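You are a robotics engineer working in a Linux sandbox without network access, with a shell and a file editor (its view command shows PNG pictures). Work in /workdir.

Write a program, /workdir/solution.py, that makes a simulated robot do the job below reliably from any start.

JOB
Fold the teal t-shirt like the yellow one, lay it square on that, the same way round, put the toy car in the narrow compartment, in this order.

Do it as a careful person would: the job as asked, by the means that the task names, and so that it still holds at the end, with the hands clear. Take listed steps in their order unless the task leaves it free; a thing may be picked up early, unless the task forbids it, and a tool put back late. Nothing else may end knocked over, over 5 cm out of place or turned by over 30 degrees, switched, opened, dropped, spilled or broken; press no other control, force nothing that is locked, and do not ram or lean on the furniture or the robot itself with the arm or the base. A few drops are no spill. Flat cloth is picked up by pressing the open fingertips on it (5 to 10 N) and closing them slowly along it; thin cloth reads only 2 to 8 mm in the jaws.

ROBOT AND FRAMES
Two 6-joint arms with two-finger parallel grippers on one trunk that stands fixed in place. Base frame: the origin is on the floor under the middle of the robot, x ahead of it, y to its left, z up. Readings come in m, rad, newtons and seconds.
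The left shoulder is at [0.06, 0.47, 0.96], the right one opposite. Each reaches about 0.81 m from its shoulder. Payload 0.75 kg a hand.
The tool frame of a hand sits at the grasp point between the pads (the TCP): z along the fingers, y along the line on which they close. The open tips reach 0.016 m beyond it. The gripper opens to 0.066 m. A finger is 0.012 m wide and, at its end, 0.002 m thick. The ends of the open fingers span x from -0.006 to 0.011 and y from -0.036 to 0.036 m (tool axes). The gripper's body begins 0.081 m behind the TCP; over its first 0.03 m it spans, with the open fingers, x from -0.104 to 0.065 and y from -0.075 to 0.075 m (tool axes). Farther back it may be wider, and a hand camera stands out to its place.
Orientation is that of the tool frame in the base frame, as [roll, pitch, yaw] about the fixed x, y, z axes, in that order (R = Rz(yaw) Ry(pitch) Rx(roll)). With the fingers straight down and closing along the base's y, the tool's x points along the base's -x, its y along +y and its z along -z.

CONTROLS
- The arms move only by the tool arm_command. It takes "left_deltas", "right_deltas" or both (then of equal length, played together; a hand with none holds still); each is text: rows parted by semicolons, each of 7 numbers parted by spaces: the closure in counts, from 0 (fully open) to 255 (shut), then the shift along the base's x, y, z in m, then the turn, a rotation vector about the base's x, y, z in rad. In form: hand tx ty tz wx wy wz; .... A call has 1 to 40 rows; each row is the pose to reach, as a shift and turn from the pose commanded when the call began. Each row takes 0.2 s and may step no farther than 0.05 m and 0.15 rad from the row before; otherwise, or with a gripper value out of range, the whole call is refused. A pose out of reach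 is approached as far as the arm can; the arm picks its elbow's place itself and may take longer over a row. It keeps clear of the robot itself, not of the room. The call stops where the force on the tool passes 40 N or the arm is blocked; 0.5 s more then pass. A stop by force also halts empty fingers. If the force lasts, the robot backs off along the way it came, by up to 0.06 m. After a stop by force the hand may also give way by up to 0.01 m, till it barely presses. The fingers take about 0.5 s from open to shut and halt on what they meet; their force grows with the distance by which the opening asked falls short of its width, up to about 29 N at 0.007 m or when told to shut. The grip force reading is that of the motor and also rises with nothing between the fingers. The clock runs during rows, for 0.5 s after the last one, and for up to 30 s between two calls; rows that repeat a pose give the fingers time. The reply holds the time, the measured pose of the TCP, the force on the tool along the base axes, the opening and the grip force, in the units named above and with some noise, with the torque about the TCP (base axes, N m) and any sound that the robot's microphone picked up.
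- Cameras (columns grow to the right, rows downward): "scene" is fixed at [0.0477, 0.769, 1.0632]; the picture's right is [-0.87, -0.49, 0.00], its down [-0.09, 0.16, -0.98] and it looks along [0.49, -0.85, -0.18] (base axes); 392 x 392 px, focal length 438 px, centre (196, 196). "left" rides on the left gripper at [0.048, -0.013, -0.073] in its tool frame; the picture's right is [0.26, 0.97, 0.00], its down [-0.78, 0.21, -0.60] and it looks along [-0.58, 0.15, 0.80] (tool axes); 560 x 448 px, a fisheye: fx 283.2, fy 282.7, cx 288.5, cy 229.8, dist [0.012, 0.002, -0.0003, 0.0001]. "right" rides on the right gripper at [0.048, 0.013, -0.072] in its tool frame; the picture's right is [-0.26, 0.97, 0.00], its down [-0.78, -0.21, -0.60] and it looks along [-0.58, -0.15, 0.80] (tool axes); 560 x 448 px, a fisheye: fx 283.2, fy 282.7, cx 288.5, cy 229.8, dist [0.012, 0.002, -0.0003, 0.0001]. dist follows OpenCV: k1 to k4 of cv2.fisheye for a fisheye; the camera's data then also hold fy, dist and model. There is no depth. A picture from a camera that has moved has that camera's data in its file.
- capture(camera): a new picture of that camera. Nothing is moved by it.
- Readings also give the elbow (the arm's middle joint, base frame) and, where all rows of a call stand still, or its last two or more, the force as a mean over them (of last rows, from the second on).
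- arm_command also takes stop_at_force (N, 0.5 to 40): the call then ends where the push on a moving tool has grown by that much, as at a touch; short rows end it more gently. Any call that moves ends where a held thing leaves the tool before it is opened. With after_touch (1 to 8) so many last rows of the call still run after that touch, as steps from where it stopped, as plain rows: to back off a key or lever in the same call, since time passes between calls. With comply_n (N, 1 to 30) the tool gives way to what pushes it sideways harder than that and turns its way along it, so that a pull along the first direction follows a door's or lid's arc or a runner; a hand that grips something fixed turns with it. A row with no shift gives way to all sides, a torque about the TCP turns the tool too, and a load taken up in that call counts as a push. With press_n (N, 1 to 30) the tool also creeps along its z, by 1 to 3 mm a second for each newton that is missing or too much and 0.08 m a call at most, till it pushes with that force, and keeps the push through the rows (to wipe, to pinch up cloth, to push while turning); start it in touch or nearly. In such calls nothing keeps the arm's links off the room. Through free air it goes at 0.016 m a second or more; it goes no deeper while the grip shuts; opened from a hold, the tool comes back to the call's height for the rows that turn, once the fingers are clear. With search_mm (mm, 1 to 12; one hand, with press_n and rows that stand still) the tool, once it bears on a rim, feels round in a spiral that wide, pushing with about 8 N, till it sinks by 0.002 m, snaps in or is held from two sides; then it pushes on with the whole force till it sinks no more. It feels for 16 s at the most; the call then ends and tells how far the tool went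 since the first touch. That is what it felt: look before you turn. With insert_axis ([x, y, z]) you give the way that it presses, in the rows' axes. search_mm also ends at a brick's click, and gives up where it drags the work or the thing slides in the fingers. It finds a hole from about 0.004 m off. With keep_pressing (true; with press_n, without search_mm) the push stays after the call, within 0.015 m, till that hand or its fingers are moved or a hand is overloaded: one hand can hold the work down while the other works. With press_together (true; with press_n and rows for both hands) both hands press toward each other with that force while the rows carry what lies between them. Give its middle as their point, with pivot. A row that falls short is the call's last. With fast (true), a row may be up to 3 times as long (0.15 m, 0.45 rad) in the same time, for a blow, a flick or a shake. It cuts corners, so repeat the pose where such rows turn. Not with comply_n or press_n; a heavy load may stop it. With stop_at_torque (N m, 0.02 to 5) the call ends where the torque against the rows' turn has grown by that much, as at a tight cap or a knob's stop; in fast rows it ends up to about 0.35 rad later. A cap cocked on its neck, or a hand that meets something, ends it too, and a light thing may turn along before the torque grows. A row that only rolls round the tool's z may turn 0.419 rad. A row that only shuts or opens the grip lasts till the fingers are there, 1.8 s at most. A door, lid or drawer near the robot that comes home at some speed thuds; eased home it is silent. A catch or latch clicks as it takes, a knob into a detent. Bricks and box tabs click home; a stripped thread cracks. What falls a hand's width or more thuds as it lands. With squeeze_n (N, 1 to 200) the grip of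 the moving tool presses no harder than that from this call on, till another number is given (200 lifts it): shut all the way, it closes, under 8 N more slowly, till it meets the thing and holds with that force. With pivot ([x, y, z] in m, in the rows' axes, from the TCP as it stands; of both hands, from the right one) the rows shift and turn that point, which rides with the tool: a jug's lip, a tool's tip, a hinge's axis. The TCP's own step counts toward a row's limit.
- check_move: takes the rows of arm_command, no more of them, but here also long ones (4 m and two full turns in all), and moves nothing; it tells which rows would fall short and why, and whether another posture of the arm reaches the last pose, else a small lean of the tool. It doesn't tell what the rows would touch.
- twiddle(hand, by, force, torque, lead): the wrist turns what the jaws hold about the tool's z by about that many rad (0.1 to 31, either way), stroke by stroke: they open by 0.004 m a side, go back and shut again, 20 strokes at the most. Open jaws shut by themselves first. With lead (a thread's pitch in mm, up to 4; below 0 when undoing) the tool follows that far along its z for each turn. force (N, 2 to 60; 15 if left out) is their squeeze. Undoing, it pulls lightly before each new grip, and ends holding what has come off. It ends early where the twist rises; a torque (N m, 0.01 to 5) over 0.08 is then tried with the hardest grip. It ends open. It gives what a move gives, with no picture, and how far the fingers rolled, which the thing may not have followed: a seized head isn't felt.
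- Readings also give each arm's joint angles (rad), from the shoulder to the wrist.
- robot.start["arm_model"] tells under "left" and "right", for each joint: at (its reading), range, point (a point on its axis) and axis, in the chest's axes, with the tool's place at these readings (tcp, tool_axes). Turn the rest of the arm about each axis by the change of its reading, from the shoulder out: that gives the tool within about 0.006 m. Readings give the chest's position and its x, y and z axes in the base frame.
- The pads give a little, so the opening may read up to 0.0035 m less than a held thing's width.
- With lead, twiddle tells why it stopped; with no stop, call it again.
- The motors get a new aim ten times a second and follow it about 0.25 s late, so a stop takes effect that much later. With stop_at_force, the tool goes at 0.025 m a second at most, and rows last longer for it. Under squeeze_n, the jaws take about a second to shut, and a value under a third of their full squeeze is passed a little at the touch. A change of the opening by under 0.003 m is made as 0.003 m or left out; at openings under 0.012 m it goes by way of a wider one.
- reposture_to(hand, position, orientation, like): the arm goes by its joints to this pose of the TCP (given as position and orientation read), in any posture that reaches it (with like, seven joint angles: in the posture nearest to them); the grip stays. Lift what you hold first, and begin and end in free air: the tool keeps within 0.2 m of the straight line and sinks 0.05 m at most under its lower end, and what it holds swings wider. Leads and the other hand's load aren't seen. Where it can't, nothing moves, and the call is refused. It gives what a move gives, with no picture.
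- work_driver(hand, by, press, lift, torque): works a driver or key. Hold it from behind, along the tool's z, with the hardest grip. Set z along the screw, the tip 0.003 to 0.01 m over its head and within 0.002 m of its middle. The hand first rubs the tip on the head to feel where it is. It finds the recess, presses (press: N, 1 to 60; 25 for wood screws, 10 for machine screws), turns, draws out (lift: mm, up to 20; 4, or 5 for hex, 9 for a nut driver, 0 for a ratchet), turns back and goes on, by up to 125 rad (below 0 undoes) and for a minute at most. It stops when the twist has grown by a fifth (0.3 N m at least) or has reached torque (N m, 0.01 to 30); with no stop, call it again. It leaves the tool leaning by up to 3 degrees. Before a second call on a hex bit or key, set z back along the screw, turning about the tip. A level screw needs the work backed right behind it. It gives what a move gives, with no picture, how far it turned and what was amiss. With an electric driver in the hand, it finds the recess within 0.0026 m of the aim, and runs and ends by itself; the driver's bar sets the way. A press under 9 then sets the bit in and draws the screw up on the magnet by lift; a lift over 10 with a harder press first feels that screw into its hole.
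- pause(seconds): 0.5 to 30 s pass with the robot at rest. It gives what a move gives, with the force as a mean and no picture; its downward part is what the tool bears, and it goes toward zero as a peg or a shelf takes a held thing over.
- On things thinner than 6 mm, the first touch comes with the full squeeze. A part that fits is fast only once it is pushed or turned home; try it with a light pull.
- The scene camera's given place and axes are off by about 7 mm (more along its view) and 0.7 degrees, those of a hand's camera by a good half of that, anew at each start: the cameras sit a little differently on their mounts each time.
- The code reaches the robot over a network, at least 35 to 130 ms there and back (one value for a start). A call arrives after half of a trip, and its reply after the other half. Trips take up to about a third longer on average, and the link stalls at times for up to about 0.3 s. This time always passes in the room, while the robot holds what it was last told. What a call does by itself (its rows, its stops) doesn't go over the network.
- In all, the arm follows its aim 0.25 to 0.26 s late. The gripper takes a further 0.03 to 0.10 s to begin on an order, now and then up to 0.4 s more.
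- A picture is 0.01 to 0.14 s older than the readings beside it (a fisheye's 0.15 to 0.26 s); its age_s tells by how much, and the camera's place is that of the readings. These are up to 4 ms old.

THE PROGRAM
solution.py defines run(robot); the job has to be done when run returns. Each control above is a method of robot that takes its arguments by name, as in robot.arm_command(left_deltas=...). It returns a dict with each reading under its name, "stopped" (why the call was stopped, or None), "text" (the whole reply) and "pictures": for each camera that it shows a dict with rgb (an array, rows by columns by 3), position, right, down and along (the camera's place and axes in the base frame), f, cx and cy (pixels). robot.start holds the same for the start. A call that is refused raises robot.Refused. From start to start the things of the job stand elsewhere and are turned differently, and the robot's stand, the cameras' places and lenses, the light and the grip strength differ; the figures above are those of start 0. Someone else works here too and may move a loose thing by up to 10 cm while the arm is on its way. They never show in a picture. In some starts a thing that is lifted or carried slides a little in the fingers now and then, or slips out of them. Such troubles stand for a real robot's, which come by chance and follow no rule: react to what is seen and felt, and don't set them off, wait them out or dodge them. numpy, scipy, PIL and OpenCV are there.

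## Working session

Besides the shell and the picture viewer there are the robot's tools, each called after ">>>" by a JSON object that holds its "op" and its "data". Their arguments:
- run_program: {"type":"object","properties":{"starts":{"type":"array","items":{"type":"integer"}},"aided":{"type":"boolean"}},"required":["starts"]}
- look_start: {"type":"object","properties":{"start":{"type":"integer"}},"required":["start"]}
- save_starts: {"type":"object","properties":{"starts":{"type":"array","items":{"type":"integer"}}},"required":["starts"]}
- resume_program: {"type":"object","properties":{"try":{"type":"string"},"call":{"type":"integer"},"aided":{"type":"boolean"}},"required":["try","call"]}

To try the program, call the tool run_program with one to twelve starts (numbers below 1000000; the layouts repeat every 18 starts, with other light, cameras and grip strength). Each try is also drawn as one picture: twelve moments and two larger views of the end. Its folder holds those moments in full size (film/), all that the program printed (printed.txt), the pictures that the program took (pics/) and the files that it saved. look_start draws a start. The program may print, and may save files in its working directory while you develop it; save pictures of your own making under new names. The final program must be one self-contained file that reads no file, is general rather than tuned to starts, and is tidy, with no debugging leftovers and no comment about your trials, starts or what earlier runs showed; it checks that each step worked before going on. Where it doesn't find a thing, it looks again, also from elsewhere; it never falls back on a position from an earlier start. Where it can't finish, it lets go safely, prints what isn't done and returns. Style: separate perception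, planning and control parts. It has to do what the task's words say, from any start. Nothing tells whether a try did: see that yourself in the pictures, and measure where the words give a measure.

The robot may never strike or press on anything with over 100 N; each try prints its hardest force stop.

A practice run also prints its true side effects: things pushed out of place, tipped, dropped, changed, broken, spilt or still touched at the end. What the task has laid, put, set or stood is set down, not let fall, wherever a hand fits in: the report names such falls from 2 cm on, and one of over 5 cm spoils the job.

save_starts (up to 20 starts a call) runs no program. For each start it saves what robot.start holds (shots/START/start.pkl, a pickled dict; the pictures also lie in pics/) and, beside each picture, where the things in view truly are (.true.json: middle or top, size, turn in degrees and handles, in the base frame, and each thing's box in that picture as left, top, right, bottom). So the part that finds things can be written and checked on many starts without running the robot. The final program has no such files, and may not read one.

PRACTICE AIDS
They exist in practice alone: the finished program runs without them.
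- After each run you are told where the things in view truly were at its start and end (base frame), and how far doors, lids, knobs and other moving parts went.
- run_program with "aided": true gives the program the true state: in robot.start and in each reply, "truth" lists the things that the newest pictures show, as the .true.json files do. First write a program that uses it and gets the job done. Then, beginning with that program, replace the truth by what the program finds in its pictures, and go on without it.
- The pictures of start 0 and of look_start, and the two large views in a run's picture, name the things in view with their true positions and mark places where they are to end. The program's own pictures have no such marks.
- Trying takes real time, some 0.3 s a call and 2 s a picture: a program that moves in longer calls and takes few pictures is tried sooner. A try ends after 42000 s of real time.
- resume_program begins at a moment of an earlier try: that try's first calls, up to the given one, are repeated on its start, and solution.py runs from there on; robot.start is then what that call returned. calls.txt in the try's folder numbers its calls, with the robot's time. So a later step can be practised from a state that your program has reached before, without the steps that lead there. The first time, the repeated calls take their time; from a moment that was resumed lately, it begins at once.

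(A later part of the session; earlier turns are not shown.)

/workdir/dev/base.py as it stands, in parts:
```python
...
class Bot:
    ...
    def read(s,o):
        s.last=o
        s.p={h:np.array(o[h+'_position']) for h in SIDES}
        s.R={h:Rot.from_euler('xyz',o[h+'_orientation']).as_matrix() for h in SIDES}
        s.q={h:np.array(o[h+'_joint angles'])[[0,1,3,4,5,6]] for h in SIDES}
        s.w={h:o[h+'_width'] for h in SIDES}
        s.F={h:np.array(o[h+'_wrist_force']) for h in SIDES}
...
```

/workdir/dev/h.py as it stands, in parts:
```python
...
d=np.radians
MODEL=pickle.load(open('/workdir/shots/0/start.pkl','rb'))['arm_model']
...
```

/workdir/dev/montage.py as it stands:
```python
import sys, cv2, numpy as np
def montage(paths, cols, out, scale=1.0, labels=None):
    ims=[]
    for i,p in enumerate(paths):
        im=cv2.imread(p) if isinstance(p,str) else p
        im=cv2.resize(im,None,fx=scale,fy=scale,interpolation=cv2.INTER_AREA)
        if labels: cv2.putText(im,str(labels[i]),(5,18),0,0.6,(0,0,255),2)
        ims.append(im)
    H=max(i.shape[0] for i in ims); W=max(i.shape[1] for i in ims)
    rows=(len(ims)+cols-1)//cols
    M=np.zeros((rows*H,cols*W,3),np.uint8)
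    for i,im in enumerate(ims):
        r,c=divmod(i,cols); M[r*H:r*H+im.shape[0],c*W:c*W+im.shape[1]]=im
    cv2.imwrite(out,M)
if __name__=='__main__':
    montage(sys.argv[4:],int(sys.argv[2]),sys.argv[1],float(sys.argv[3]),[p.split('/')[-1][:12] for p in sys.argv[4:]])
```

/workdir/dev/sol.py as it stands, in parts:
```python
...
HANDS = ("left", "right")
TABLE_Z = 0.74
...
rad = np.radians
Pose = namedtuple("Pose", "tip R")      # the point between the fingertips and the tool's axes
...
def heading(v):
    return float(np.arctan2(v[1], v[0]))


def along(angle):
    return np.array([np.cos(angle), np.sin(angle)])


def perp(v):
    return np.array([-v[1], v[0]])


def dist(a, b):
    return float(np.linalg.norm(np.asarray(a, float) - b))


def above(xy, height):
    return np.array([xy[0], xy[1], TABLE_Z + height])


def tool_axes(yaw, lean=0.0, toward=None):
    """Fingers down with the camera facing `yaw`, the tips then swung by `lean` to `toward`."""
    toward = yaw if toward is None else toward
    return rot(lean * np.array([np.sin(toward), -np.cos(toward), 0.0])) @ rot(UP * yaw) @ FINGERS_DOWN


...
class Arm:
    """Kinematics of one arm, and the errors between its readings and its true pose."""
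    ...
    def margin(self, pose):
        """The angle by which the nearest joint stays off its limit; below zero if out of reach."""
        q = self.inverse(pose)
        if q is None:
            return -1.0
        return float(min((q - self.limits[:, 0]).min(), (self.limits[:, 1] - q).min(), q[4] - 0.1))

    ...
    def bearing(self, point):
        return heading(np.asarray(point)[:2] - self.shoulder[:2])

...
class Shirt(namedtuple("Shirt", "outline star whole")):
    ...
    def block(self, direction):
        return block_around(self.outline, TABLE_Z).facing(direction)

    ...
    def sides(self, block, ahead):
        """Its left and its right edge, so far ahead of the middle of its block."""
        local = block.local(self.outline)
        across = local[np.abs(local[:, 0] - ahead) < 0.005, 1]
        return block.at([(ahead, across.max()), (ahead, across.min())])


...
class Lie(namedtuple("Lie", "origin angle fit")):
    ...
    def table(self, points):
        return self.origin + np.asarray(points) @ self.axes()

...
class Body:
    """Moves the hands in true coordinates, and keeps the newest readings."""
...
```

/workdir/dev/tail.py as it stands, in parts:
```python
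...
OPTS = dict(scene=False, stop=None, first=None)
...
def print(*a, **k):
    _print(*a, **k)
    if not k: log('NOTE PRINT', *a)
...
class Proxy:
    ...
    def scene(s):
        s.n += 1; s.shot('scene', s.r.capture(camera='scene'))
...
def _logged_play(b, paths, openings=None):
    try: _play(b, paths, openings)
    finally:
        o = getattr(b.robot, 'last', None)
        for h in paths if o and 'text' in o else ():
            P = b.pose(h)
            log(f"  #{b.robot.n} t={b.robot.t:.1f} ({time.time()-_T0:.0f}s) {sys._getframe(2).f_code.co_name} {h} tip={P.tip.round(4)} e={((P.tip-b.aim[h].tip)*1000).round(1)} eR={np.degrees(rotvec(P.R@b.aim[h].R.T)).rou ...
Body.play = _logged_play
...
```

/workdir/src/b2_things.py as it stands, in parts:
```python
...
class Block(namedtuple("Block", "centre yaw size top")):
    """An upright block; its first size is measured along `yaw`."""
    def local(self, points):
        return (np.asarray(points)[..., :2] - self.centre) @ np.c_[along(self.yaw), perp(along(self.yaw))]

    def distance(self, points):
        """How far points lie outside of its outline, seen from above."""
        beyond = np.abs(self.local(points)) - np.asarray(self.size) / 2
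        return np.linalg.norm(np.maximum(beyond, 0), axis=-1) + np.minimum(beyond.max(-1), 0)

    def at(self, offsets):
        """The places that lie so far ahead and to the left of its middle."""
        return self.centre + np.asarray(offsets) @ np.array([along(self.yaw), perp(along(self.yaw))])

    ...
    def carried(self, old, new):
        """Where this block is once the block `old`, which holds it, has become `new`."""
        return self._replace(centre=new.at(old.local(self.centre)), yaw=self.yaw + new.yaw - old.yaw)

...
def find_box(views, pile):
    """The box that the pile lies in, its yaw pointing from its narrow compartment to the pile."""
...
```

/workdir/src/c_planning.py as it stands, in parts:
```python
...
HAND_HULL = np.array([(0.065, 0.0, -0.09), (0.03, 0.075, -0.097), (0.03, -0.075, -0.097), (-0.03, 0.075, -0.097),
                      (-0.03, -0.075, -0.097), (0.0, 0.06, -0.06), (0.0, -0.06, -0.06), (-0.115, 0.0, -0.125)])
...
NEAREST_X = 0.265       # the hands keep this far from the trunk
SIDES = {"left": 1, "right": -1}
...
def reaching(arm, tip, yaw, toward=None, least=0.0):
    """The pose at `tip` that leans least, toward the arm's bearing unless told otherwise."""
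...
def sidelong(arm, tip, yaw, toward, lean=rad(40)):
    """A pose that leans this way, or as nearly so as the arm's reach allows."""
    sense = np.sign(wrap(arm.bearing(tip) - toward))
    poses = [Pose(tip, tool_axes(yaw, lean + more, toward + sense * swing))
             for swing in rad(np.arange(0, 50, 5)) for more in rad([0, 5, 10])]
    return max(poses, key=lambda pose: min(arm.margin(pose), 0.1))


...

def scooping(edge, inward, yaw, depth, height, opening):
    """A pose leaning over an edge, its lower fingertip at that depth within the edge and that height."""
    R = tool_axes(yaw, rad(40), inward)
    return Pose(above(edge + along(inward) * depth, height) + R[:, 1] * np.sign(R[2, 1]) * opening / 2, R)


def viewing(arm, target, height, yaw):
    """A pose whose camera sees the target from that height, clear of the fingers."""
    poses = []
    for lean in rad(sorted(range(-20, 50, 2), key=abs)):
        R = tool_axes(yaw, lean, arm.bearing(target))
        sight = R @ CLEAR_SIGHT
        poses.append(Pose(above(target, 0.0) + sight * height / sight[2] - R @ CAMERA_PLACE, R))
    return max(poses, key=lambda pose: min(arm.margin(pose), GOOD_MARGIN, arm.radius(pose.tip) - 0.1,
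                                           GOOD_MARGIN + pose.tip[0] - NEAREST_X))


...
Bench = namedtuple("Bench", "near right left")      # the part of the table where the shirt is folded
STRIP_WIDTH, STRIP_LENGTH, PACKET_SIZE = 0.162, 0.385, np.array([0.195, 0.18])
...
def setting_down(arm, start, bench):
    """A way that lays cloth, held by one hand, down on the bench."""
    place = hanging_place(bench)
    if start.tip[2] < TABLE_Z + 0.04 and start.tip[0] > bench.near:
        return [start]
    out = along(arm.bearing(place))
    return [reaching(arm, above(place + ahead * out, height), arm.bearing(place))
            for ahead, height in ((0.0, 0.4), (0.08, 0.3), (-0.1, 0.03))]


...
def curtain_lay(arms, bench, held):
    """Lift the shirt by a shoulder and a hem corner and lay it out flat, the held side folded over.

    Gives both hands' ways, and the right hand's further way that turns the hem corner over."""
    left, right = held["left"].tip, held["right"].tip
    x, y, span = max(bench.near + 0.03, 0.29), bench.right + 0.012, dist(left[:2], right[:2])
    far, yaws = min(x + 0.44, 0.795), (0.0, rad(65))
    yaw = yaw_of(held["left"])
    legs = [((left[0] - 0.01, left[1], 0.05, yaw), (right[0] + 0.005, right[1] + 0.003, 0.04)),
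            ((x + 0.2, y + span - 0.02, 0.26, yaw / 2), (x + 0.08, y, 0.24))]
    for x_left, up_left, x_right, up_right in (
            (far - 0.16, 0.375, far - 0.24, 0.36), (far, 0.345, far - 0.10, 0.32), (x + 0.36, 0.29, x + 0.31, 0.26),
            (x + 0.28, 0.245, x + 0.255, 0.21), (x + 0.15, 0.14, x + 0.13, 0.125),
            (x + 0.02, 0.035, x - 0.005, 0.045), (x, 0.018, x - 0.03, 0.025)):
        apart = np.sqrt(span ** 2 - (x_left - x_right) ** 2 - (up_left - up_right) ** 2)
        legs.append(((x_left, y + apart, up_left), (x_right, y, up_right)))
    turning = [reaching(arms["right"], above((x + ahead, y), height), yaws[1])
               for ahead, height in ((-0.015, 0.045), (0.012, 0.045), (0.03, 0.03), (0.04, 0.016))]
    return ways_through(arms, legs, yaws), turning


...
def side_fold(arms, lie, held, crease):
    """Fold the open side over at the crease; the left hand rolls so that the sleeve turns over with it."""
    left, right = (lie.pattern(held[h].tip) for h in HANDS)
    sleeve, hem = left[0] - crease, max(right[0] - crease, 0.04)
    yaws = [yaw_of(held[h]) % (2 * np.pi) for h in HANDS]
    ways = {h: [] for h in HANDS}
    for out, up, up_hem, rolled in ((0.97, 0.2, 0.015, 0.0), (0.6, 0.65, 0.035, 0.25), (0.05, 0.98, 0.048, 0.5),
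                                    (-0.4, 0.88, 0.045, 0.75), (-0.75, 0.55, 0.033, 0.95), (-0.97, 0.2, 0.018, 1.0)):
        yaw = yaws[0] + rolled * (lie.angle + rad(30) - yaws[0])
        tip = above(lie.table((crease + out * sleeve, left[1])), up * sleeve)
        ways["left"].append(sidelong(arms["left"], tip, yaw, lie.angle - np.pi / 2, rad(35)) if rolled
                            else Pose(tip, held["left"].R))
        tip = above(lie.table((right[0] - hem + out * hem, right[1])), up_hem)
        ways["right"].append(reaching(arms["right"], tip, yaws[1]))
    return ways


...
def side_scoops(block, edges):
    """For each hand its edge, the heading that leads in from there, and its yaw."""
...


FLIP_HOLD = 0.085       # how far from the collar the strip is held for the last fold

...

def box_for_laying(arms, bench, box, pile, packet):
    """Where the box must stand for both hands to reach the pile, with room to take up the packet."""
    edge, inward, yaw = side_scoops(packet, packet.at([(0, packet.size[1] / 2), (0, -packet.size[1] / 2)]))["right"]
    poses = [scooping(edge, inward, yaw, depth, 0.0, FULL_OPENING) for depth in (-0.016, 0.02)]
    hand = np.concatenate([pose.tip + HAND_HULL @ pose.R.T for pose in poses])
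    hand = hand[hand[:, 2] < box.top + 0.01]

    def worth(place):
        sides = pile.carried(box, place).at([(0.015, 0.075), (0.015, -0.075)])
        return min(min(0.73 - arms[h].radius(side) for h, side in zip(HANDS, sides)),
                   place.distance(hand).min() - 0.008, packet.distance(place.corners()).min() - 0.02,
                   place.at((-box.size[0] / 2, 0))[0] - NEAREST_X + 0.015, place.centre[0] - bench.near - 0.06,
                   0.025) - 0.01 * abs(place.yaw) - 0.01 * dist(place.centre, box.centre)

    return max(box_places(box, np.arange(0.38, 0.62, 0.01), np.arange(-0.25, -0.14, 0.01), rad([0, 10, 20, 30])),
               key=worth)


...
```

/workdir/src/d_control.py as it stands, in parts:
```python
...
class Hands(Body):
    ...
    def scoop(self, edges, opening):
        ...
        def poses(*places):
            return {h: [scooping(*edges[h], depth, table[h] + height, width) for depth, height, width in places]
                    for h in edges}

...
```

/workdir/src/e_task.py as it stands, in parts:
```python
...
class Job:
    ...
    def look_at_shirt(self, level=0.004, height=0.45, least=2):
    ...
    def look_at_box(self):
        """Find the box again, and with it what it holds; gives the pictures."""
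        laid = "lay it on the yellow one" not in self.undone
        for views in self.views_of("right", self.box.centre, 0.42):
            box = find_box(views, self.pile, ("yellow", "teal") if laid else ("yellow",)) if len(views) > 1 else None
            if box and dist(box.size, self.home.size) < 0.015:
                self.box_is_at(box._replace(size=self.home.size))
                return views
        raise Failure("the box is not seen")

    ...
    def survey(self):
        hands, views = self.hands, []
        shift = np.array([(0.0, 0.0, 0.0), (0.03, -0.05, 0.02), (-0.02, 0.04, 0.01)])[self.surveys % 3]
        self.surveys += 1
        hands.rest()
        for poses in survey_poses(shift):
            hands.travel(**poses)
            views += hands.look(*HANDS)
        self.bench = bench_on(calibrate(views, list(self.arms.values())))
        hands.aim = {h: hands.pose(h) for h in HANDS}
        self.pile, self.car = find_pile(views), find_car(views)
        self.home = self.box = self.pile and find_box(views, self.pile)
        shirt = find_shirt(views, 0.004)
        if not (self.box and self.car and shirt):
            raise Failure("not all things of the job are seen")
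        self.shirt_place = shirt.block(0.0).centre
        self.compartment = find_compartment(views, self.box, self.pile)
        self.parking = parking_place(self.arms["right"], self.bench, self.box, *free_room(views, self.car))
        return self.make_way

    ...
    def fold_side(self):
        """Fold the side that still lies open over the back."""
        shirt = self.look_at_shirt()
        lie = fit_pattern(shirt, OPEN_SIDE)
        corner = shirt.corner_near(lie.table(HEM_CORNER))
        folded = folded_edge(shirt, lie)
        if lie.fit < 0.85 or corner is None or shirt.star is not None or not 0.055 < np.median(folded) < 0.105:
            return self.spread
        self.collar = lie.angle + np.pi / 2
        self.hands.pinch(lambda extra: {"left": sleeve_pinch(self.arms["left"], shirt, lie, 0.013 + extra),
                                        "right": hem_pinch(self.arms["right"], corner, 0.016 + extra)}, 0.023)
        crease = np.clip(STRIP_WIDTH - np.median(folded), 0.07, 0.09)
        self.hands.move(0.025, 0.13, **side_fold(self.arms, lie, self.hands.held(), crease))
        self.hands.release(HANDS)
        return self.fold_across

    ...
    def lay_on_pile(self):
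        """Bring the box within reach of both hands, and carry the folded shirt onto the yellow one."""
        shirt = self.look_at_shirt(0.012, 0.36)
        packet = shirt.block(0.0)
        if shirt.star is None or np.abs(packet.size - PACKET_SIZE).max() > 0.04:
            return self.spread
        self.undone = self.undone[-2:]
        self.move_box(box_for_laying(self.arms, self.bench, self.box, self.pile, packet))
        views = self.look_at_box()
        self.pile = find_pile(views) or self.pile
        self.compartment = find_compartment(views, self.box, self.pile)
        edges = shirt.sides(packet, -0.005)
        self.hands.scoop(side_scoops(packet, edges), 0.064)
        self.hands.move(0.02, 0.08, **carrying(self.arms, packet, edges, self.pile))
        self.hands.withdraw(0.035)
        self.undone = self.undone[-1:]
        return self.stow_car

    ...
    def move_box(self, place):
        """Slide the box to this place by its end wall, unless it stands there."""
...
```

```bash
cd /workdir; python3 - <<'EOF'
p='/workdir/src/c_planning.py'; s=open(p).read()
s=s.replace("x, y, span = max(bench.near + 0.03, 0.29),","x, y, span = max(bench.near + 0.04, 0.29),")
s=s.replace("((-0.015, 0.045), (0.012, 0.045), (0.03, 0.03), (0.04, 0.016))","((-0.025, 0.042), (-0.005, 0.042), (0.008, 0.03), (0.015, 0.016))")
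a=s.index('FLIP_HOLD ='); b=s.index('# ====',a)
s=s[:a]+'''FLIP_HOLD, CARRY_HOLD = 0.085, 0.06     # how far from the collar the hands hold for the last fold, and for carrying


def collar_flip(arms, bench, strip, edges):
    """Draw the strip back, then roll its collar half over the hem half, low, so that the sides stay folded."""
    hold = np.mean(edges, 0)
    back = hold[0] - max(bench.near - 0.08, NEAREST_X)
    end = strip.size[0] - FLIP_HOLD - back - 0.083
    legs = [(0.0, 0.02, 0), (0.015 - back, 0.025, 0), (-back, 0.06, 45), (0.01 - back, 0.075, 85),
            (0.05 - back, 0.085, 120), (end - 0.01, 0.085, 135), (end, 0.055, 148), (end - 0.003, 0.03, 152)]
    ways, ahead = {}, along(strip.yaw)
    for (h, side), edge in zip(SIDES.items(), edges):
        place = edge - side * 0.013 * perp(ahead)
        ways[h] = [sidelong(arms[h], above(place + shift * ahead, height), strip.yaw + side * rad(roll),
                            strip.yaw - side * np.pi / 2) for shift, height, roll in legs]
    return ways


def carrying(arms, packet, edges, pile):
    """Carry the packet onto the pile: its hanging fold touches first, and the rest is laid out from there."""
    half, hold = dist(*edges) / 2 - 0.02, packet.local(np.mean(edges, 0))[0]
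    top = pile.top - TABLE_Z
    legs = [(packet, 0.0, 0.04, 0), (packet, -0.025, 0.12, 10), (packet, -0.03, 0.2, 15), (pile, -0.07, 0.2, 15),
            (pile, -0.06, top + 0.11, 15), (pile, -0.015, top + 0.07, 15), (pile, 0.008, top + 0.045, 10),
            (pile, 0.008, top + 0.026, 0)]
    return {h: [sidelong(arms[h], above(block.at((hold + ahead, side * half)), height), block.yaw - side * rad(roll),
                         block.yaw - side * np.pi / 2) for block, ahead, height, roll in legs]
            for h, side in SIDES.items()}


'''+s[b:]
s=s.replace("pile.carried(box, place).at([(0.015, 0.075), (0.015, -0.075)])","pile.carried(box, place).at([(0.045, 0.075), (0.045, -0.075)])")
s=s.replace("packet.at([(0, packet.size[1] / 2), (0, -packet.size[1] / 2)]))[\"right\"]","edges)[\"right\"]")
s=s.replace("def box_for_laying(arms, bench, box, pile, packet):","def box_for_laying(arms, bench, box, pile, packet, edges):")
s=s.replace('''    return [reaching(arm, above(place + ahead * out, height), arm.bearing(place))
            for ahead, height in ((0.0, 0.4), (0.08, 0.3), (-0.1, 0.03))]''','''    return [reaching(arm, above(place + ahead * out, height), arm.bearing(place))
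            for ahead, height in ((0.0, 0.38), (0.05, 0.27), (-0.1, 0.03))]''')
open(p,'w').write(s)

p='/workdir/src/e_task.py'; s=open(p).read()
s=s.replace('''        laid = "lay it on the yellow one" not in self.undone
''','').replace('''find_box(views, self.pile, ("yellow", "teal") if laid else ("yellow",))''','find_box(views, self.pile)')
s=s.replace('''        self.move_box(box_for_laying(self.arms, self.bench, self.box, self.pile, packet))
''','''        edges = shirt.sides(packet, packet.size[0] / 2 - CARRY_HOLD)
        self.move_box(box_for_laying(self.arms, self.bench, self.box, self.pile, packet, edges))
''').replace('''        edges = shirt.sides(packet, -0.005)
''','')
s=s.replace("self.look_at_shirt(0.012, 0.36)","self.look_at_shirt(0.018, 0.38)")
s=s.replace("crease = np.clip(STRIP_WIDTH - np.median(folded), 0.07, 0.09)","crease = np.clip(STRIP_WIDTH - np.median(folded), 0.075, 0.09)")
open(p,'w').write(s)
p='/workdir/src/c_planning.py'; s=open(p).read()
s=s.replace("sleeve, hem = left[0] - crease, max(right[0] - crease, 0.04)","sleeve, hem = left[0] - crease, max(right[0] - crease - 0.004, 0.038)")
open(p,'w').write(s)
EOF
cat >> dev/tail.py <<'EOF'
_move = Body.move
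def _filmed_move(b, step=0.028, turn=0.1, opening=None, **ways):
    caller = sys._getframe(1).f_code.co_name
    cuts = OPTS['scene'] and len(ways) == 2 and OPTS['scene'].get(caller)
    if not cuts: return _move(b, step, turn, opening, **ways)
    for lo, hi in zip([0] + cuts, cuts + [99]):
        _move(b, step, turn, opening, **{h: w[lo:hi] for h, w in ways.items()}); b.robot.scene()
Body.move = _filmed_move
EOF
sed -i 's/sys._getframe(2).f_code.co_name/sys._getframe(2).f_code.co_name.replace("_filmed_move","move")/' dev/tail.py
cd dev; python3 - <<'EOF'
from h import *
A={h:Arm(MODEL[h],np.array([0,0,0.96])) for h in HANDS}
for near in (0.235,0.285,0.335,0.385):
    bench=Bench(near,-0.05,0.47); box=Block(np.array([near+0.38,-0.3]),0.1,np.array([0.31,0.214]),0.808); pile=Block(box.at((0.026,0)),0.1,np.array([0.176,0.162]),0.782)
    strip=Block(np.array([max(near+0.215,0.45),0.135]),d(-8),np.array([0.383,0.165]),0.74); edges=strip.at([(-0.106,0.085),(-0.106,-0.085)])
    W=collar_flip(A,bench,strip,edges); print(near,{h:[round(A[h].margin(p),2) for p in W[h]] for h in W},W['right'][-1].tip)
    c=(W['left'][-1].tip+W['right'][-1].tip)[:2]/2; packet=Block(c-[0.01,0],d(-8),PACKET_SIZE,0.76); edges=packet.at([(0.035,0.093),(0.035,-0.093)])
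    lay=box_for_laying(A,bench,box,pile,packet,edges); print('  ',lay.centre,np.degrees(lay.yaw)); W=carrying(A,packet,edges,pile.carried(box,lay)); print('  ',{h:[round(A[h].margin(p),2) for p in W[h]] for h in W})
    print('   scoop',[round(A[h].margin(scooping(*e,0.022,0,0.064)),2) for h,e in side_scoops(packet,edges).items()], W['left'][4].R[:,0].round(2), W['right'][4].R[:,0].round(2))
EOF
```

```text
0.235 {'left': [0.64, 0.58, 0.6, 0.63, 0.68, 0.62, 0.53, 0.48], 'right': [0.23, 0.12, 0.14, 0.18, 0.27, 0.15, 0.18, 0.18]} [0.4657 0.0601 0.77  ]
   [ 0.4  -0.25] 29.999999999999996
   {'left': [0.44, 0.67, 0.8, 0.32, 0.21, 0.21, 0.18, 0.15], 'right': [0.19, 0.38, 0.47, 0.66, 0.76, 0.58, 0.47, 0.43]}
   scoop [0.39, 0.04] [-0.94 -0.31 -0.17] [-0.74 -0.65 -0.17]
0.285 {'left': [0.63, 0.59, 0.61, 0.64, 0.69, 0.62, 0.54, 0.49], 'right': [0.33, 0.13, 0.15, 0.19, 0.27, 0.13, 0.15, 0.14]} [0.4662 0.067  0.77  ]
   [ 0.4  -0.25] 29.999999999999996
   {'left': [0.45, 0.67, 0.8, 0.32, 0.21, 0.21, 0.18, 0.15], 'right': [0.16, 0.36, 0.45, 0.66, 0.76, 0.58, 0.47, 0.43]}
   scoop [0.39, 0.0] [-0.94 -0.31 -0.17] [-0.74 -0.65 -0.17]
0.335 {'left': [0.54, 0.6, 0.62, 0.65, 0.7, 0.63, 0.54, 0.49], 'right': [0.23, 0.13, 0.16, 0.2, 0.24, 0.28, 0.11, 0.1]} [0.4667 0.074  0.77  ]
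   [ 0.41 -0.21] 10.0
   {'left': [0.45, 0.67, 0.81, 0.38, 0.34, 0.18, 0.14, 0.11], 'right': [0.14, 0.34, 0.42, 0.96, 0.92, 0.73, 0.62, 0.58]}
   scoop [0.4, -0.04] [-0.99  0.03 -0.17] [-0.92 -0.36 -0.17]
0.385 {'left': [0.43, 0.64, 0.66, 0.7, 0.76, 0.52, 0.43, 0.39], 'right': [0.11, 0.21, 0.24, 0.28, 0.28, 0.19, 0.13, 0.13]} [0.5068 0.0754 0.77  ]
   [ 0.45 -0.23] 29.999999999999996
   {'left': [0.34, 0.56, 0.68, 0.29, 0.17, 0.15, 0.11, 0.15], 'right': [0.12, 0.16, 0.3, 0.59, 0.61, 0.4, 0.27, 0.24]}
   scoop [0.29, -1.0] [-0.94 -0.31 -0.17] [-0.74 -0.65 -0.17]
```

```bash
cd /workdir; python3 - <<'EOF'
p='/workdir/src/c_planning.py'; s=open(p).read()
a=s.index('def scooping('); b=s.index('def viewing')
s=s[:a]+'''def scooping(arm, edge, inward, yaw, depth, height, opening):
    """A pose leaning over an edge, its lower fingertip at that depth within the edge and that height."""
    R = sidelong(arm, above(edge + along(inward) * 0.04, 0.015), yaw, inward).R
    return Pose(above(edge + along(inward) * depth, height) + R[:, 1] * np.sign(R[2, 1]) * opening / 2, R)


'''+s[b:]
s=s.replace('''    poses = [Pose(tip, tool_axes(yaw, lean + more, toward + sense * swing))
             for swing in rad(np.arange(0, 50, 5)) for more in rad([0, 5, 10])]''','''    poses = [Pose(tip, tool_axes(yaw, lean + min(swing / 2, rad(9)), toward + sense * swing))
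             for swing in rad(np.arange(0, 50, 2))]''')
s=s.replace("poses = [scooping(edge, inward, yaw, depth,","poses = [scooping(arms[\"right\"], edge, inward, yaw, depth,")
a=s.index('def collar_flip'); b=s.index('def carrying')
s=s[:a]+'''def collar_flip(arms, bench, strip, edges):
    """Draw the strip back, then roll its collar half over the hem half, low, so that the sides stay folded."""
    start = strip._replace(centre=np.mean(edges, 0))
    back = strip._replace(centre=np.array([max(bench.near - 0.085, NEAREST_X), PACKET_Y]), yaw=0.0)
    half, end = dist(*edges) / 2 - 0.013, strip.size[0] - FLIP_HOLD - 0.083
    legs = [(start, 0.0, 0.02, 0), (back, 0.015, 0.025, 0), (back, 0.0, 0.06, 45), (back, 0.01, 0.075, 85),
            (back, 0.05, 0.085, 120), (back, end - 0.01, 0.085, 135), (back, end, 0.055, 146),
            (back, end - 0.003, 0.03, 150)]
    return abreast(arms, half, legs)


def abreast(arms, half, legs):
    """Ways for hands that hold both sides; a leg gives a block, how far ahead in it, the height and the roll."""
    return {h: [sidelong(arms[h], above(block.at((ahead, side * half)), height), block.yaw + side * rad(roll),
                         block.yaw - side * np.pi / 2) for block, ahead, height, roll in legs]
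            for h, side in SIDES.items()}


'''+s[b:]
a=s.index('    legs = [(packet, 0.0, 0.04, 0)'); b=s.index('# ====',a)
s=s[:a]+'''    legs = [(packet, 0.0, 0.04, 0), (packet, -0.025, 0.12, -10), (packet, -0.03, 0.2, -15), (pile, -0.07, 0.2, -15),
            (pile, -0.06, top + 0.11, -15), (pile, -0.015, top + 0.07, -15), (pile, 0.008, top + 0.045, -10),
            (pile, 0.008, top + 0.026, 0)]
    return abreast(arms, half, [(block, hold + ahead, *rest) for block, ahead, *rest in legs])


'''+s[b:]
s=s.replace("FLIP_HOLD, CARRY_HOLD =","PACKET_Y = 0.12\nFLIP_HOLD, CARRY_HOLD =")
open(p,'w').write(s)
p='/workdir/src/d_control.py'; s=open(p).read()
s=s.replace("return {h: [scooping(*edges[h], depth, table[h] + height, width) for depth, height, width in places]\n                    for h in edges}","return {h: [scooping(self.arms[h], *edges[h], depth, table[h] + height, width)\n                        for depth, height, width in places] for h in edges}")
open(p,'w').write(s)
EOF
cd dev; cat > t_r2.py <<'EOF'
from h import *
A={h:Arm(MODEL[h],np.array([0,0,0.96])) for h in HANDS}
for PACKET_Y in (0.10,0.12):
  for near in (0.235,0.335,0.385):
    bench=Bench(near,-0.05,0.47); box=Block(np.array([near+0.38,-0.3]),0.1,np.array([0.31,0.214]),0.808); pile=Block(box.at((0.026,0)),0.1,np.array([0.176,0.162]),0.782)
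    strip=Block(np.array([max(near+0.215,0.45),0.135]),d(-8),np.array([0.383,0.165]),0.74); edges=strip.at([(-0.106,0.085),(-0.106,-0.085)])
    W=collar_flip(A,bench,strip,edges); print(PACKET_Y,near,{h:[round(A[h].margin(p),2) for p in W[h]] for h in W},W['right'][-1].tip)
    c=(W['left'][-1].tip+W['right'][-1].tip)[:2]/2; packet=Block(c-[0.01,0],0,PACKET_SIZE,0.76); edges=packet.at([(0.035,0.093),(0.035,-0.093)])
    lay=box_for_laying(A,bench,box,pile,packet,edges); print('  ',lay.centre,np.degrees(lay.yaw)); W=carrying(A,packet,edges,pile.carried(box,lay)); print('  ',{h:[round(A[h].margin(p),2) for p in W[h]] for h in W})
    S={h:scooping(A[h],*e,0.022,0,0.064) for h,e in side_scoops(packet,edges).items()}; P=S['right']; H=P.tip+HAND_HULL@P.R.T
    print('   scoop',[round(A[h].margin(S[h]),2) for h in S],'lean',np.degrees(np.arccos(-P.R[2,2])).round(),np.degrees(heading(P.R[:,2])).round(),'room',lay.distance(H[H[:,2]<0.82]).round(3), (H[:,2]-0.74).round(3), 'up',W['left'][4].R[:,0].round(2))
EOF
python3 t_r2.py
```

```text
0.1 0.235 {'left': [0.64, 0.48, 0.46, 0.47, 0.53, 0.68, 0.59, 0.54], 'right': [0.23, 0.24, 0.25, 0.28, 0.37, 0.29, 0.16, 0.14]} [0.477 0.048 0.77 ]
   [ 0.4  -0.24] 20.0
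   {'left': [0.51, 0.73, 0.87, 0.29, 0.27, 0.19, 0.12, 0.12], 'right': [0.1, 0.32, 0.4, 0.8, 0.86, 0.67, 0.56, 0.52]}
   scoop [0.44, 0.12] lean 46.0 78.0 room [0.122 0.053 0.036 0.075] [0.075 0.138 0.033 0.147 0.042 0.106 0.022 0.127] up [-0.98 -0.14 -0.17]
0.1 0.335 {'left': [0.54, 0.48, 0.46, 0.47, 0.53, 0.68, 0.59, 0.54], 'right': [0.23, 0.24, 0.25, 0.28, 0.37, 0.29, 0.16, 0.14]} [0.477 0.048 0.77 ]
   [ 0.4  -0.24] 20.0
   {'left': [0.51, 0.73, 0.87, 0.29, 0.27, 0.19, 0.12, 0.12], 'right': [0.1, 0.32, 0.4, 0.8, 0.86, 0.67, 0.56, 0.52]}
   scoop [0.44, 0.12] lean 46.0 78.0 room [0.122 0.053 0.036 0.075] [0.075 0.138 0.033 0.147 0.042 0.106 0.022 0.127] up [-0.98 -0.14 -0.17]
0.1 0.385 {'left': [0.43, 0.5, 0.49, 0.51, 0.58, 0.59, 0.51, 0.46], 'right': [0.11, 0.3, 0.31, 0.35, 0.44, 0.16, 0.12, 0.11]} [0.512 0.048 0.77 ]
   [ 0.44 -0.24] 29.999999999999996
   {'left': [0.42, 0.64, 0.77, 0.13, 0.13, 0.12, 0.11, 0.11], 'right': [0.11, 0.16, 0.24, 0.6, 0.64, 0.44, 0.32, 0.29]}
   scoop [0.36, 0.11] lean 49.0 62.0 room [0.119 0.043 0.024 0.058] [0.057 0.124 0.024 0.146 0.046 0.101 0.021 0.144] up [-0.94 -0.31 -0.17]
0.12 0.235 {'left': [0.64, 0.48, 0.46, 0.47, 0.53, 0.68, 0.59, 0.54], 'right': [0.23, 0.24, 0.25, 0.28, 0.37, 0.29, 0.16, 0.14]} [0.477 0.048 0.77 ]
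   [ 0.4  -0.24] 20.0
   {'left': [0.51, 0.73, 0.87, 0.29, 0.27, 0.19, 0.12, 0.12], 'right': [0.1, 0.32, 0.4, 0.8, 0.86, 0.67, 0.56, 0.52]}
   scoop [0.44, 0.12] lean 46.0 78.0 room [0.122 0.053 0.036 0.075] [0.075 0.138 0.033 0.147 0.042 0.106 0.022 0.127] up [-0.98 -0.14 -0.17]
0.12 0.335 {'left': [0.54, 0.48, 0.46, 0.47, 0.53, 0.68, 0.59, 0.54], 'right': [0.23, 0.24, 0.25, 0.28, 0.37, 0.29, 0.16, 0.14]} [0.477 0.048 0.77 ]
   [ 0.4  -0.24] 20.0
   {'left': [0.51, 0.73, 0.87, 0.29, 0.27, 0.19, 0.12, 0.12], 'right': [0.1, 0.32, 0.4, 0.8, 0.86, 0.67, 0.56, 0.52]}
   scoop [0.44, 0.12] lean 46.0 78.0 room [0.122 0.053 0.036 0.075] [0.075 0.138 0.033 0.147 0.042 0.106 0.022 0.127] up [-0.98 -0.14 -0.17]
0.12 0.385 {'left': [0.43, 0.5, 0.49, 0.51, 0.58, 0.59, 0.51, 0.46], 'right': [0.11, 0.3, 0.31, 0.35, 0.44, 0.16, 0.12, 0.11]} [0.512 0.048 0.77 ]
   [ 0.44 -0.24] 29.999999999999996
   {'left': [0.42, 0.64, 0.77, 0.13, 0.13, 0.12, 0.11, 0.11], 'right': [0.11, 0.16, 0.24, 0.6, 0.64, 0.44, 0.32, 0.29]}
   scoop [0.36, 0.11] lean 49.0 62.0 room [0.119 0.043 0.024 0.058] [0.057 0.124 0.024 0.146 0.046 0.101 0.021 0.144] up [-0.94 -0.31 -0.17]
```

```bash
cd /workdir; ls; ls src dev; wc -l src/*.py; cat dev/build.sh; cat dev/tail.py
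```

```text
cal
dev
pics
runs
shots
solution.py
src
start0
dev:
__pycache__
ba.py
base.py
build.sh
crop.py
dry.py
fric.py
g.sh
h.py
last.sh
layouts.py
lines.py
m0.png
m12.png
m6.png
montage.py
ms.png
mv.py
ov.py
pick.py
raw.py
show.py
sol.py
src_old
steps.py
steps2.py
steps3.py
steps4.py
t.png
t1.png
t_cal.py
t_col.py
t_kin.py
t_plan.py
t_r.py
t_r2.py
t_th.py
t_w.py
t_w2.py
t_x.py
t_y.py
tail.py
top.py
tv.py
u.png
v.sh
viz.py

src:
a_geometry.py
b1_calibration.py
b2_things.py
b3_shirt.py
c_planning.py
d_control.py
e_task.py
  207 src/a_geometry.py
  195 src/b1_calibration.py
  203 src/b2_things.py
  148 src/b3_shirt.py
  327 src/c_planning.py
  247 src/d_control.py
  293 src/e_task.py
 1620 total
#!/bin/bash
# build.sh            -> the clean program;  build.sh dev ['python lines'] -> with the harness
cd /workdir
python3 - "$@" <<'PY'
import glob,sys
s="\n\n".join(open(f).read() for f in sorted(glob.glob('/workdir/src/*.py')))
open('/workdir/dev/sol.py','w').write(s)
if len(sys.argv)>1: s+=open('/workdir/dev/tail.py').read()+"\n"+"\n".join(sys.argv[2:])+"\n"
compile(s,'solution','exec')
if len(sys.argv)<2 or sys.argv[1]!='none': open('/workdir/solution.py','w').write(s)
PY


# ===================================================================== DEV HARNESS (not part of the final program)
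import os, glob, pickle, time, sys, traceback
np.set_printoptions(suppress=True, linewidth=200, precision=4)
_T0 = time.time(); _SHOTS = []; _SNAPS = []; _JOB = [None]
OPTS = dict(scene=False, stop=None, first=None)
def log(*a):
    with open('log.txt', 'a') as f: print(*a, file=f)
def note(*a): log('NOTE', *a)
_print = print
def print(*a, **k):
    _print(*a, **k)
    if not k: log('NOTE PRINT', *a)
def freeze(x):
    if isinstance(x, tuple) and hasattr(x, '_fields'): return ('NT', type(x).__name__, [freeze(v) for v in x])
    if isinstance(x, dict): return {k: freeze(v) for k, v in x.items()}
    if isinstance(x, list): return [freeze(v) for v in x]
    return x
def thaw(x):
    if isinstance(x, tuple) and len(x) == 3 and isinstance(x[0], str) and x[0] == 'NT': return globals()[x[1]](*[thaw(v) for v in x[2]])
    if isinstance(x, dict): return {k: thaw(v) for k, v in x.items()}
    if isinstance(x, list): return [thaw(v) for v in x]
    return x
class Proxy:
    def __init__(s, robot):
        s.r = robot; s.Refused = robot.Refused; s.start = dict(robot.start); s.n = 0; s.t = s.start['time_s']
        if 'arm_model' not in s.start:
            first = pickle.load(open('/workdir/shots/0/start.pkl', 'rb'))
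            s.start['arm_model'] = first['arm_model']; s.start.setdefault('chest position', first['chest position'])
    def shot(s, camera, o):
        b = _JOB[0].hands
        _SHOTS.append(dict(side=camera, pic=o['pictures'][camera], truth=o.get('truth'), read={k: tuple(v) for k, v in b.read.items()}, w=dict(b.width),
                           errors=b.arms[camera].errors.copy() if camera in HANDS else None, t=s.t))
        T = [t for t in o.get('truth') or [] if t['name'].startswith('teal')]
        log(f'  shot {len(_SHOTS)-1} {camera}', *([T[0].get(k) for k in ('own_corners', 'neck', 'top_z')] if T else []))
    def scene(s):
        s.n += 1; s.shot('scene', s.r.capture(camera='scene'))
    def __getattr__(s, name):
        def call(**k):
            o = getattr(s.r, name)(**k); s.n += 1; s.t = o.get('time_s', s.t); s.last = o
            if name == 'capture': s.shot(k['camera'], o)
            return o
        return call
def _flush(): pickle.dump(_SHOTS, open('log.pkl', 'wb'))
_play = Body.play
def _logged_play(b, paths, openings=None):
    try: _play(b, paths, openings)
    finally:
        o = getattr(b.robot, 'last', None)
        for h in paths if o and 'text' in o else ():
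            P = b.pose(h)
            log(f"  #{b.robot.n} t={b.robot.t:.1f} ({time.time()-_T0:.0f}s) {sys._getframe(2).f_code.co_name.replace("_filmed_move","move")} {h} tip={P.tip.round(4)} e={((P.tip-b.aim[h].tip)*1000).round(1)} eR={np.degrees(rotvec(P.R@b.aim[h].R.T)).round(1)} w={b.width[h]} m={min(b.arms[h].margin(p) for p in paths[h]):.2f} F={o.get(h+'_wrist_force')}")
Body.play = _logged_play
_early = early_end
def early_end(reply):
    r = _early(reply)
    if r: note('STOP', reply['time_s'], r[:160])
    return r
def _noting(name, show):
    f = globals()[name]
    def g(*a, **k):
        r = f(*a, **k)
        try: note(name, show(r, *a))
        except Exception as e: note(name, 'show failed', e)
        return r
    globals()[name] = g
def _blk(b): return b and f'c={b.centre.round(3)} yaw={np.degrees(b.yaw):.0f} size={np.round(b.size,3)}'
_noting('find_shirt', lambda r, v, *a: r and f'n={len(v)} shot={len(_SHOTS)-1} {_blk(r.block(0.0))} fill={r.fill():.2f} star={r.star} whole={r.whole}')
_noting('fit_pattern', lambda r, *a: f'{r.origin.round(3)} {np.degrees(r.angle):.0f} fit={r.fit:.2f}')
_noting('folded_edge', lambda r, *a: (r * 1000).round().astype(int))
_noting('hanging_ends', lambda r, v, h: (np.round(r, 3).tolist(), h.round(3)))
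_noting('corner_to_lift', lambda r, *a: r and (r.place.round(3), round(np.degrees(r.sharpness))))
for _n in ('find_pile', 'find_box', 'find_car', 'find_compartment', 'box_for_laying'): _noting(_n, lambda r, *a: _blk(r))
_noting('calibrate', lambda r, *a: np.round(r, 4)); _noting('parking_place', lambda r, *a: r.round(3))
_set_opening = Body.set_opening
def _logged_set(b, hands, opening, rows=1):
    _set_opening(b, hands, opening, rows)
    if opening == SHUT: note('SHUT', {h: (b.width[h], b.pose(h).tip.round(3).tolist()) for h in hands})
Body.set_opening = _logged_set
_scoop = Hands.scoop
def _logged_scoop(b, *a, **k):
    try: return _scoop(b, *a, **k)
    finally: note('SCOOP', {h: (b.width[h], b.pose(h).tip.round(3).tolist()) for h in HANDS})
Hands.scoop = _logged_scoop
class Halt(Exception): pass
def _staged(name):
    f = getattr(Job, name)
    def g(job):
        b = job.hands; _flush()
        state = dict(step=name, t=b.robot.t, job=freeze({k: v for k, v in vars(job).items() if k not in ('robot', 'hands', 'arms')}),
                     hands=freeze({k: v for k, v in vars(b).items() if k not in ('robot', 'arms')}), errors={h: b.arms[h].errors for h in HANDS},
                     model=b.robot.start['arm_model'], chest=b.robot.start['chest position'])
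        _SNAPS.append(state); pickle.dump(_SNAPS, open('snaps.pkl', 'wb'))
        note(f'STEP {name} after call {b.robot.n} t={b.robot.t:.1f} real={time.time()-_T0:.0f}')
        if OPTS['stop'] and OPTS['stop'](name, [s['step'] for s in _SNAPS]): raise Halt()
        return f(job)
    g.__name__ = name; setattr(Job, name, g)
STEPS = [n for n in ('survey', 'make_way', 'spread', 'fetch', 'turn_over', 'fold_side', 'turn_strip', 'fold_across', 'lay_on_pile', 'check_pile', 'stow_car', 'return_box') if hasattr(Job, n)]
def run(robot):
    for n in STEPS: _staged(n)
    robot = Proxy(robot); s = os.getcwd().split('start')[-1]; snap = None
    if robot.t > 0:
        for f in sorted(glob.glob(f'/workdir/runs/*_start{s}/snaps.pkl'))[::-1]:
            for x in pickle.load(open(f, 'rb')):
                if snap is None and abs(x['t'] - robot.t) < 0.6 and all(dist(x['hands']['read'][h][2][0], robot.start[h + '_position']) < 0.02 for h in HANDS):
                    snap = x; note('resumed from', f, x['step'], x['t']); robot.start['arm_model'] = x['model']; robot.start['chest position'] = x['chest']
    job = _JOB[0] = Job(robot); step = 'survey'
    if snap:
        vars(job).update(thaw(snap['job'])); vars(job.hands).update(thaw(snap['hands'])); step = snap['step']
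        for h in HANDS: job.arms[h].errors = snap['errors'][h]
    try:
        step = OPTS['first'] or step
        if step != 'return_box': job.work(getattr(job, step))
        job.work(job.return_box, 4)
        print('undone', job.undone)
    except Halt: print('halted')
    except Exception: print(traceback.format_exc()[-1500:])
    finally: _flush()
_move = Body.move
def _filmed_move(b, step=0.028, turn=0.1, opening=None, **ways):
    caller = sys._getframe(1).f_code.co_name
    cuts = OPTS['scene'] and len(ways) == 2 and OPTS['scene'].get(caller)
    if not cuts: return _move(b, step, turn, opening, **ways)
    for lo, hi in zip([0] + cuts, cuts + [99]):
        _move(b, step, turn, opening, **{h: w[lo:hi] for h, w in ways.items()}); b.robot.scene()
Body.move = _filmed_move
```

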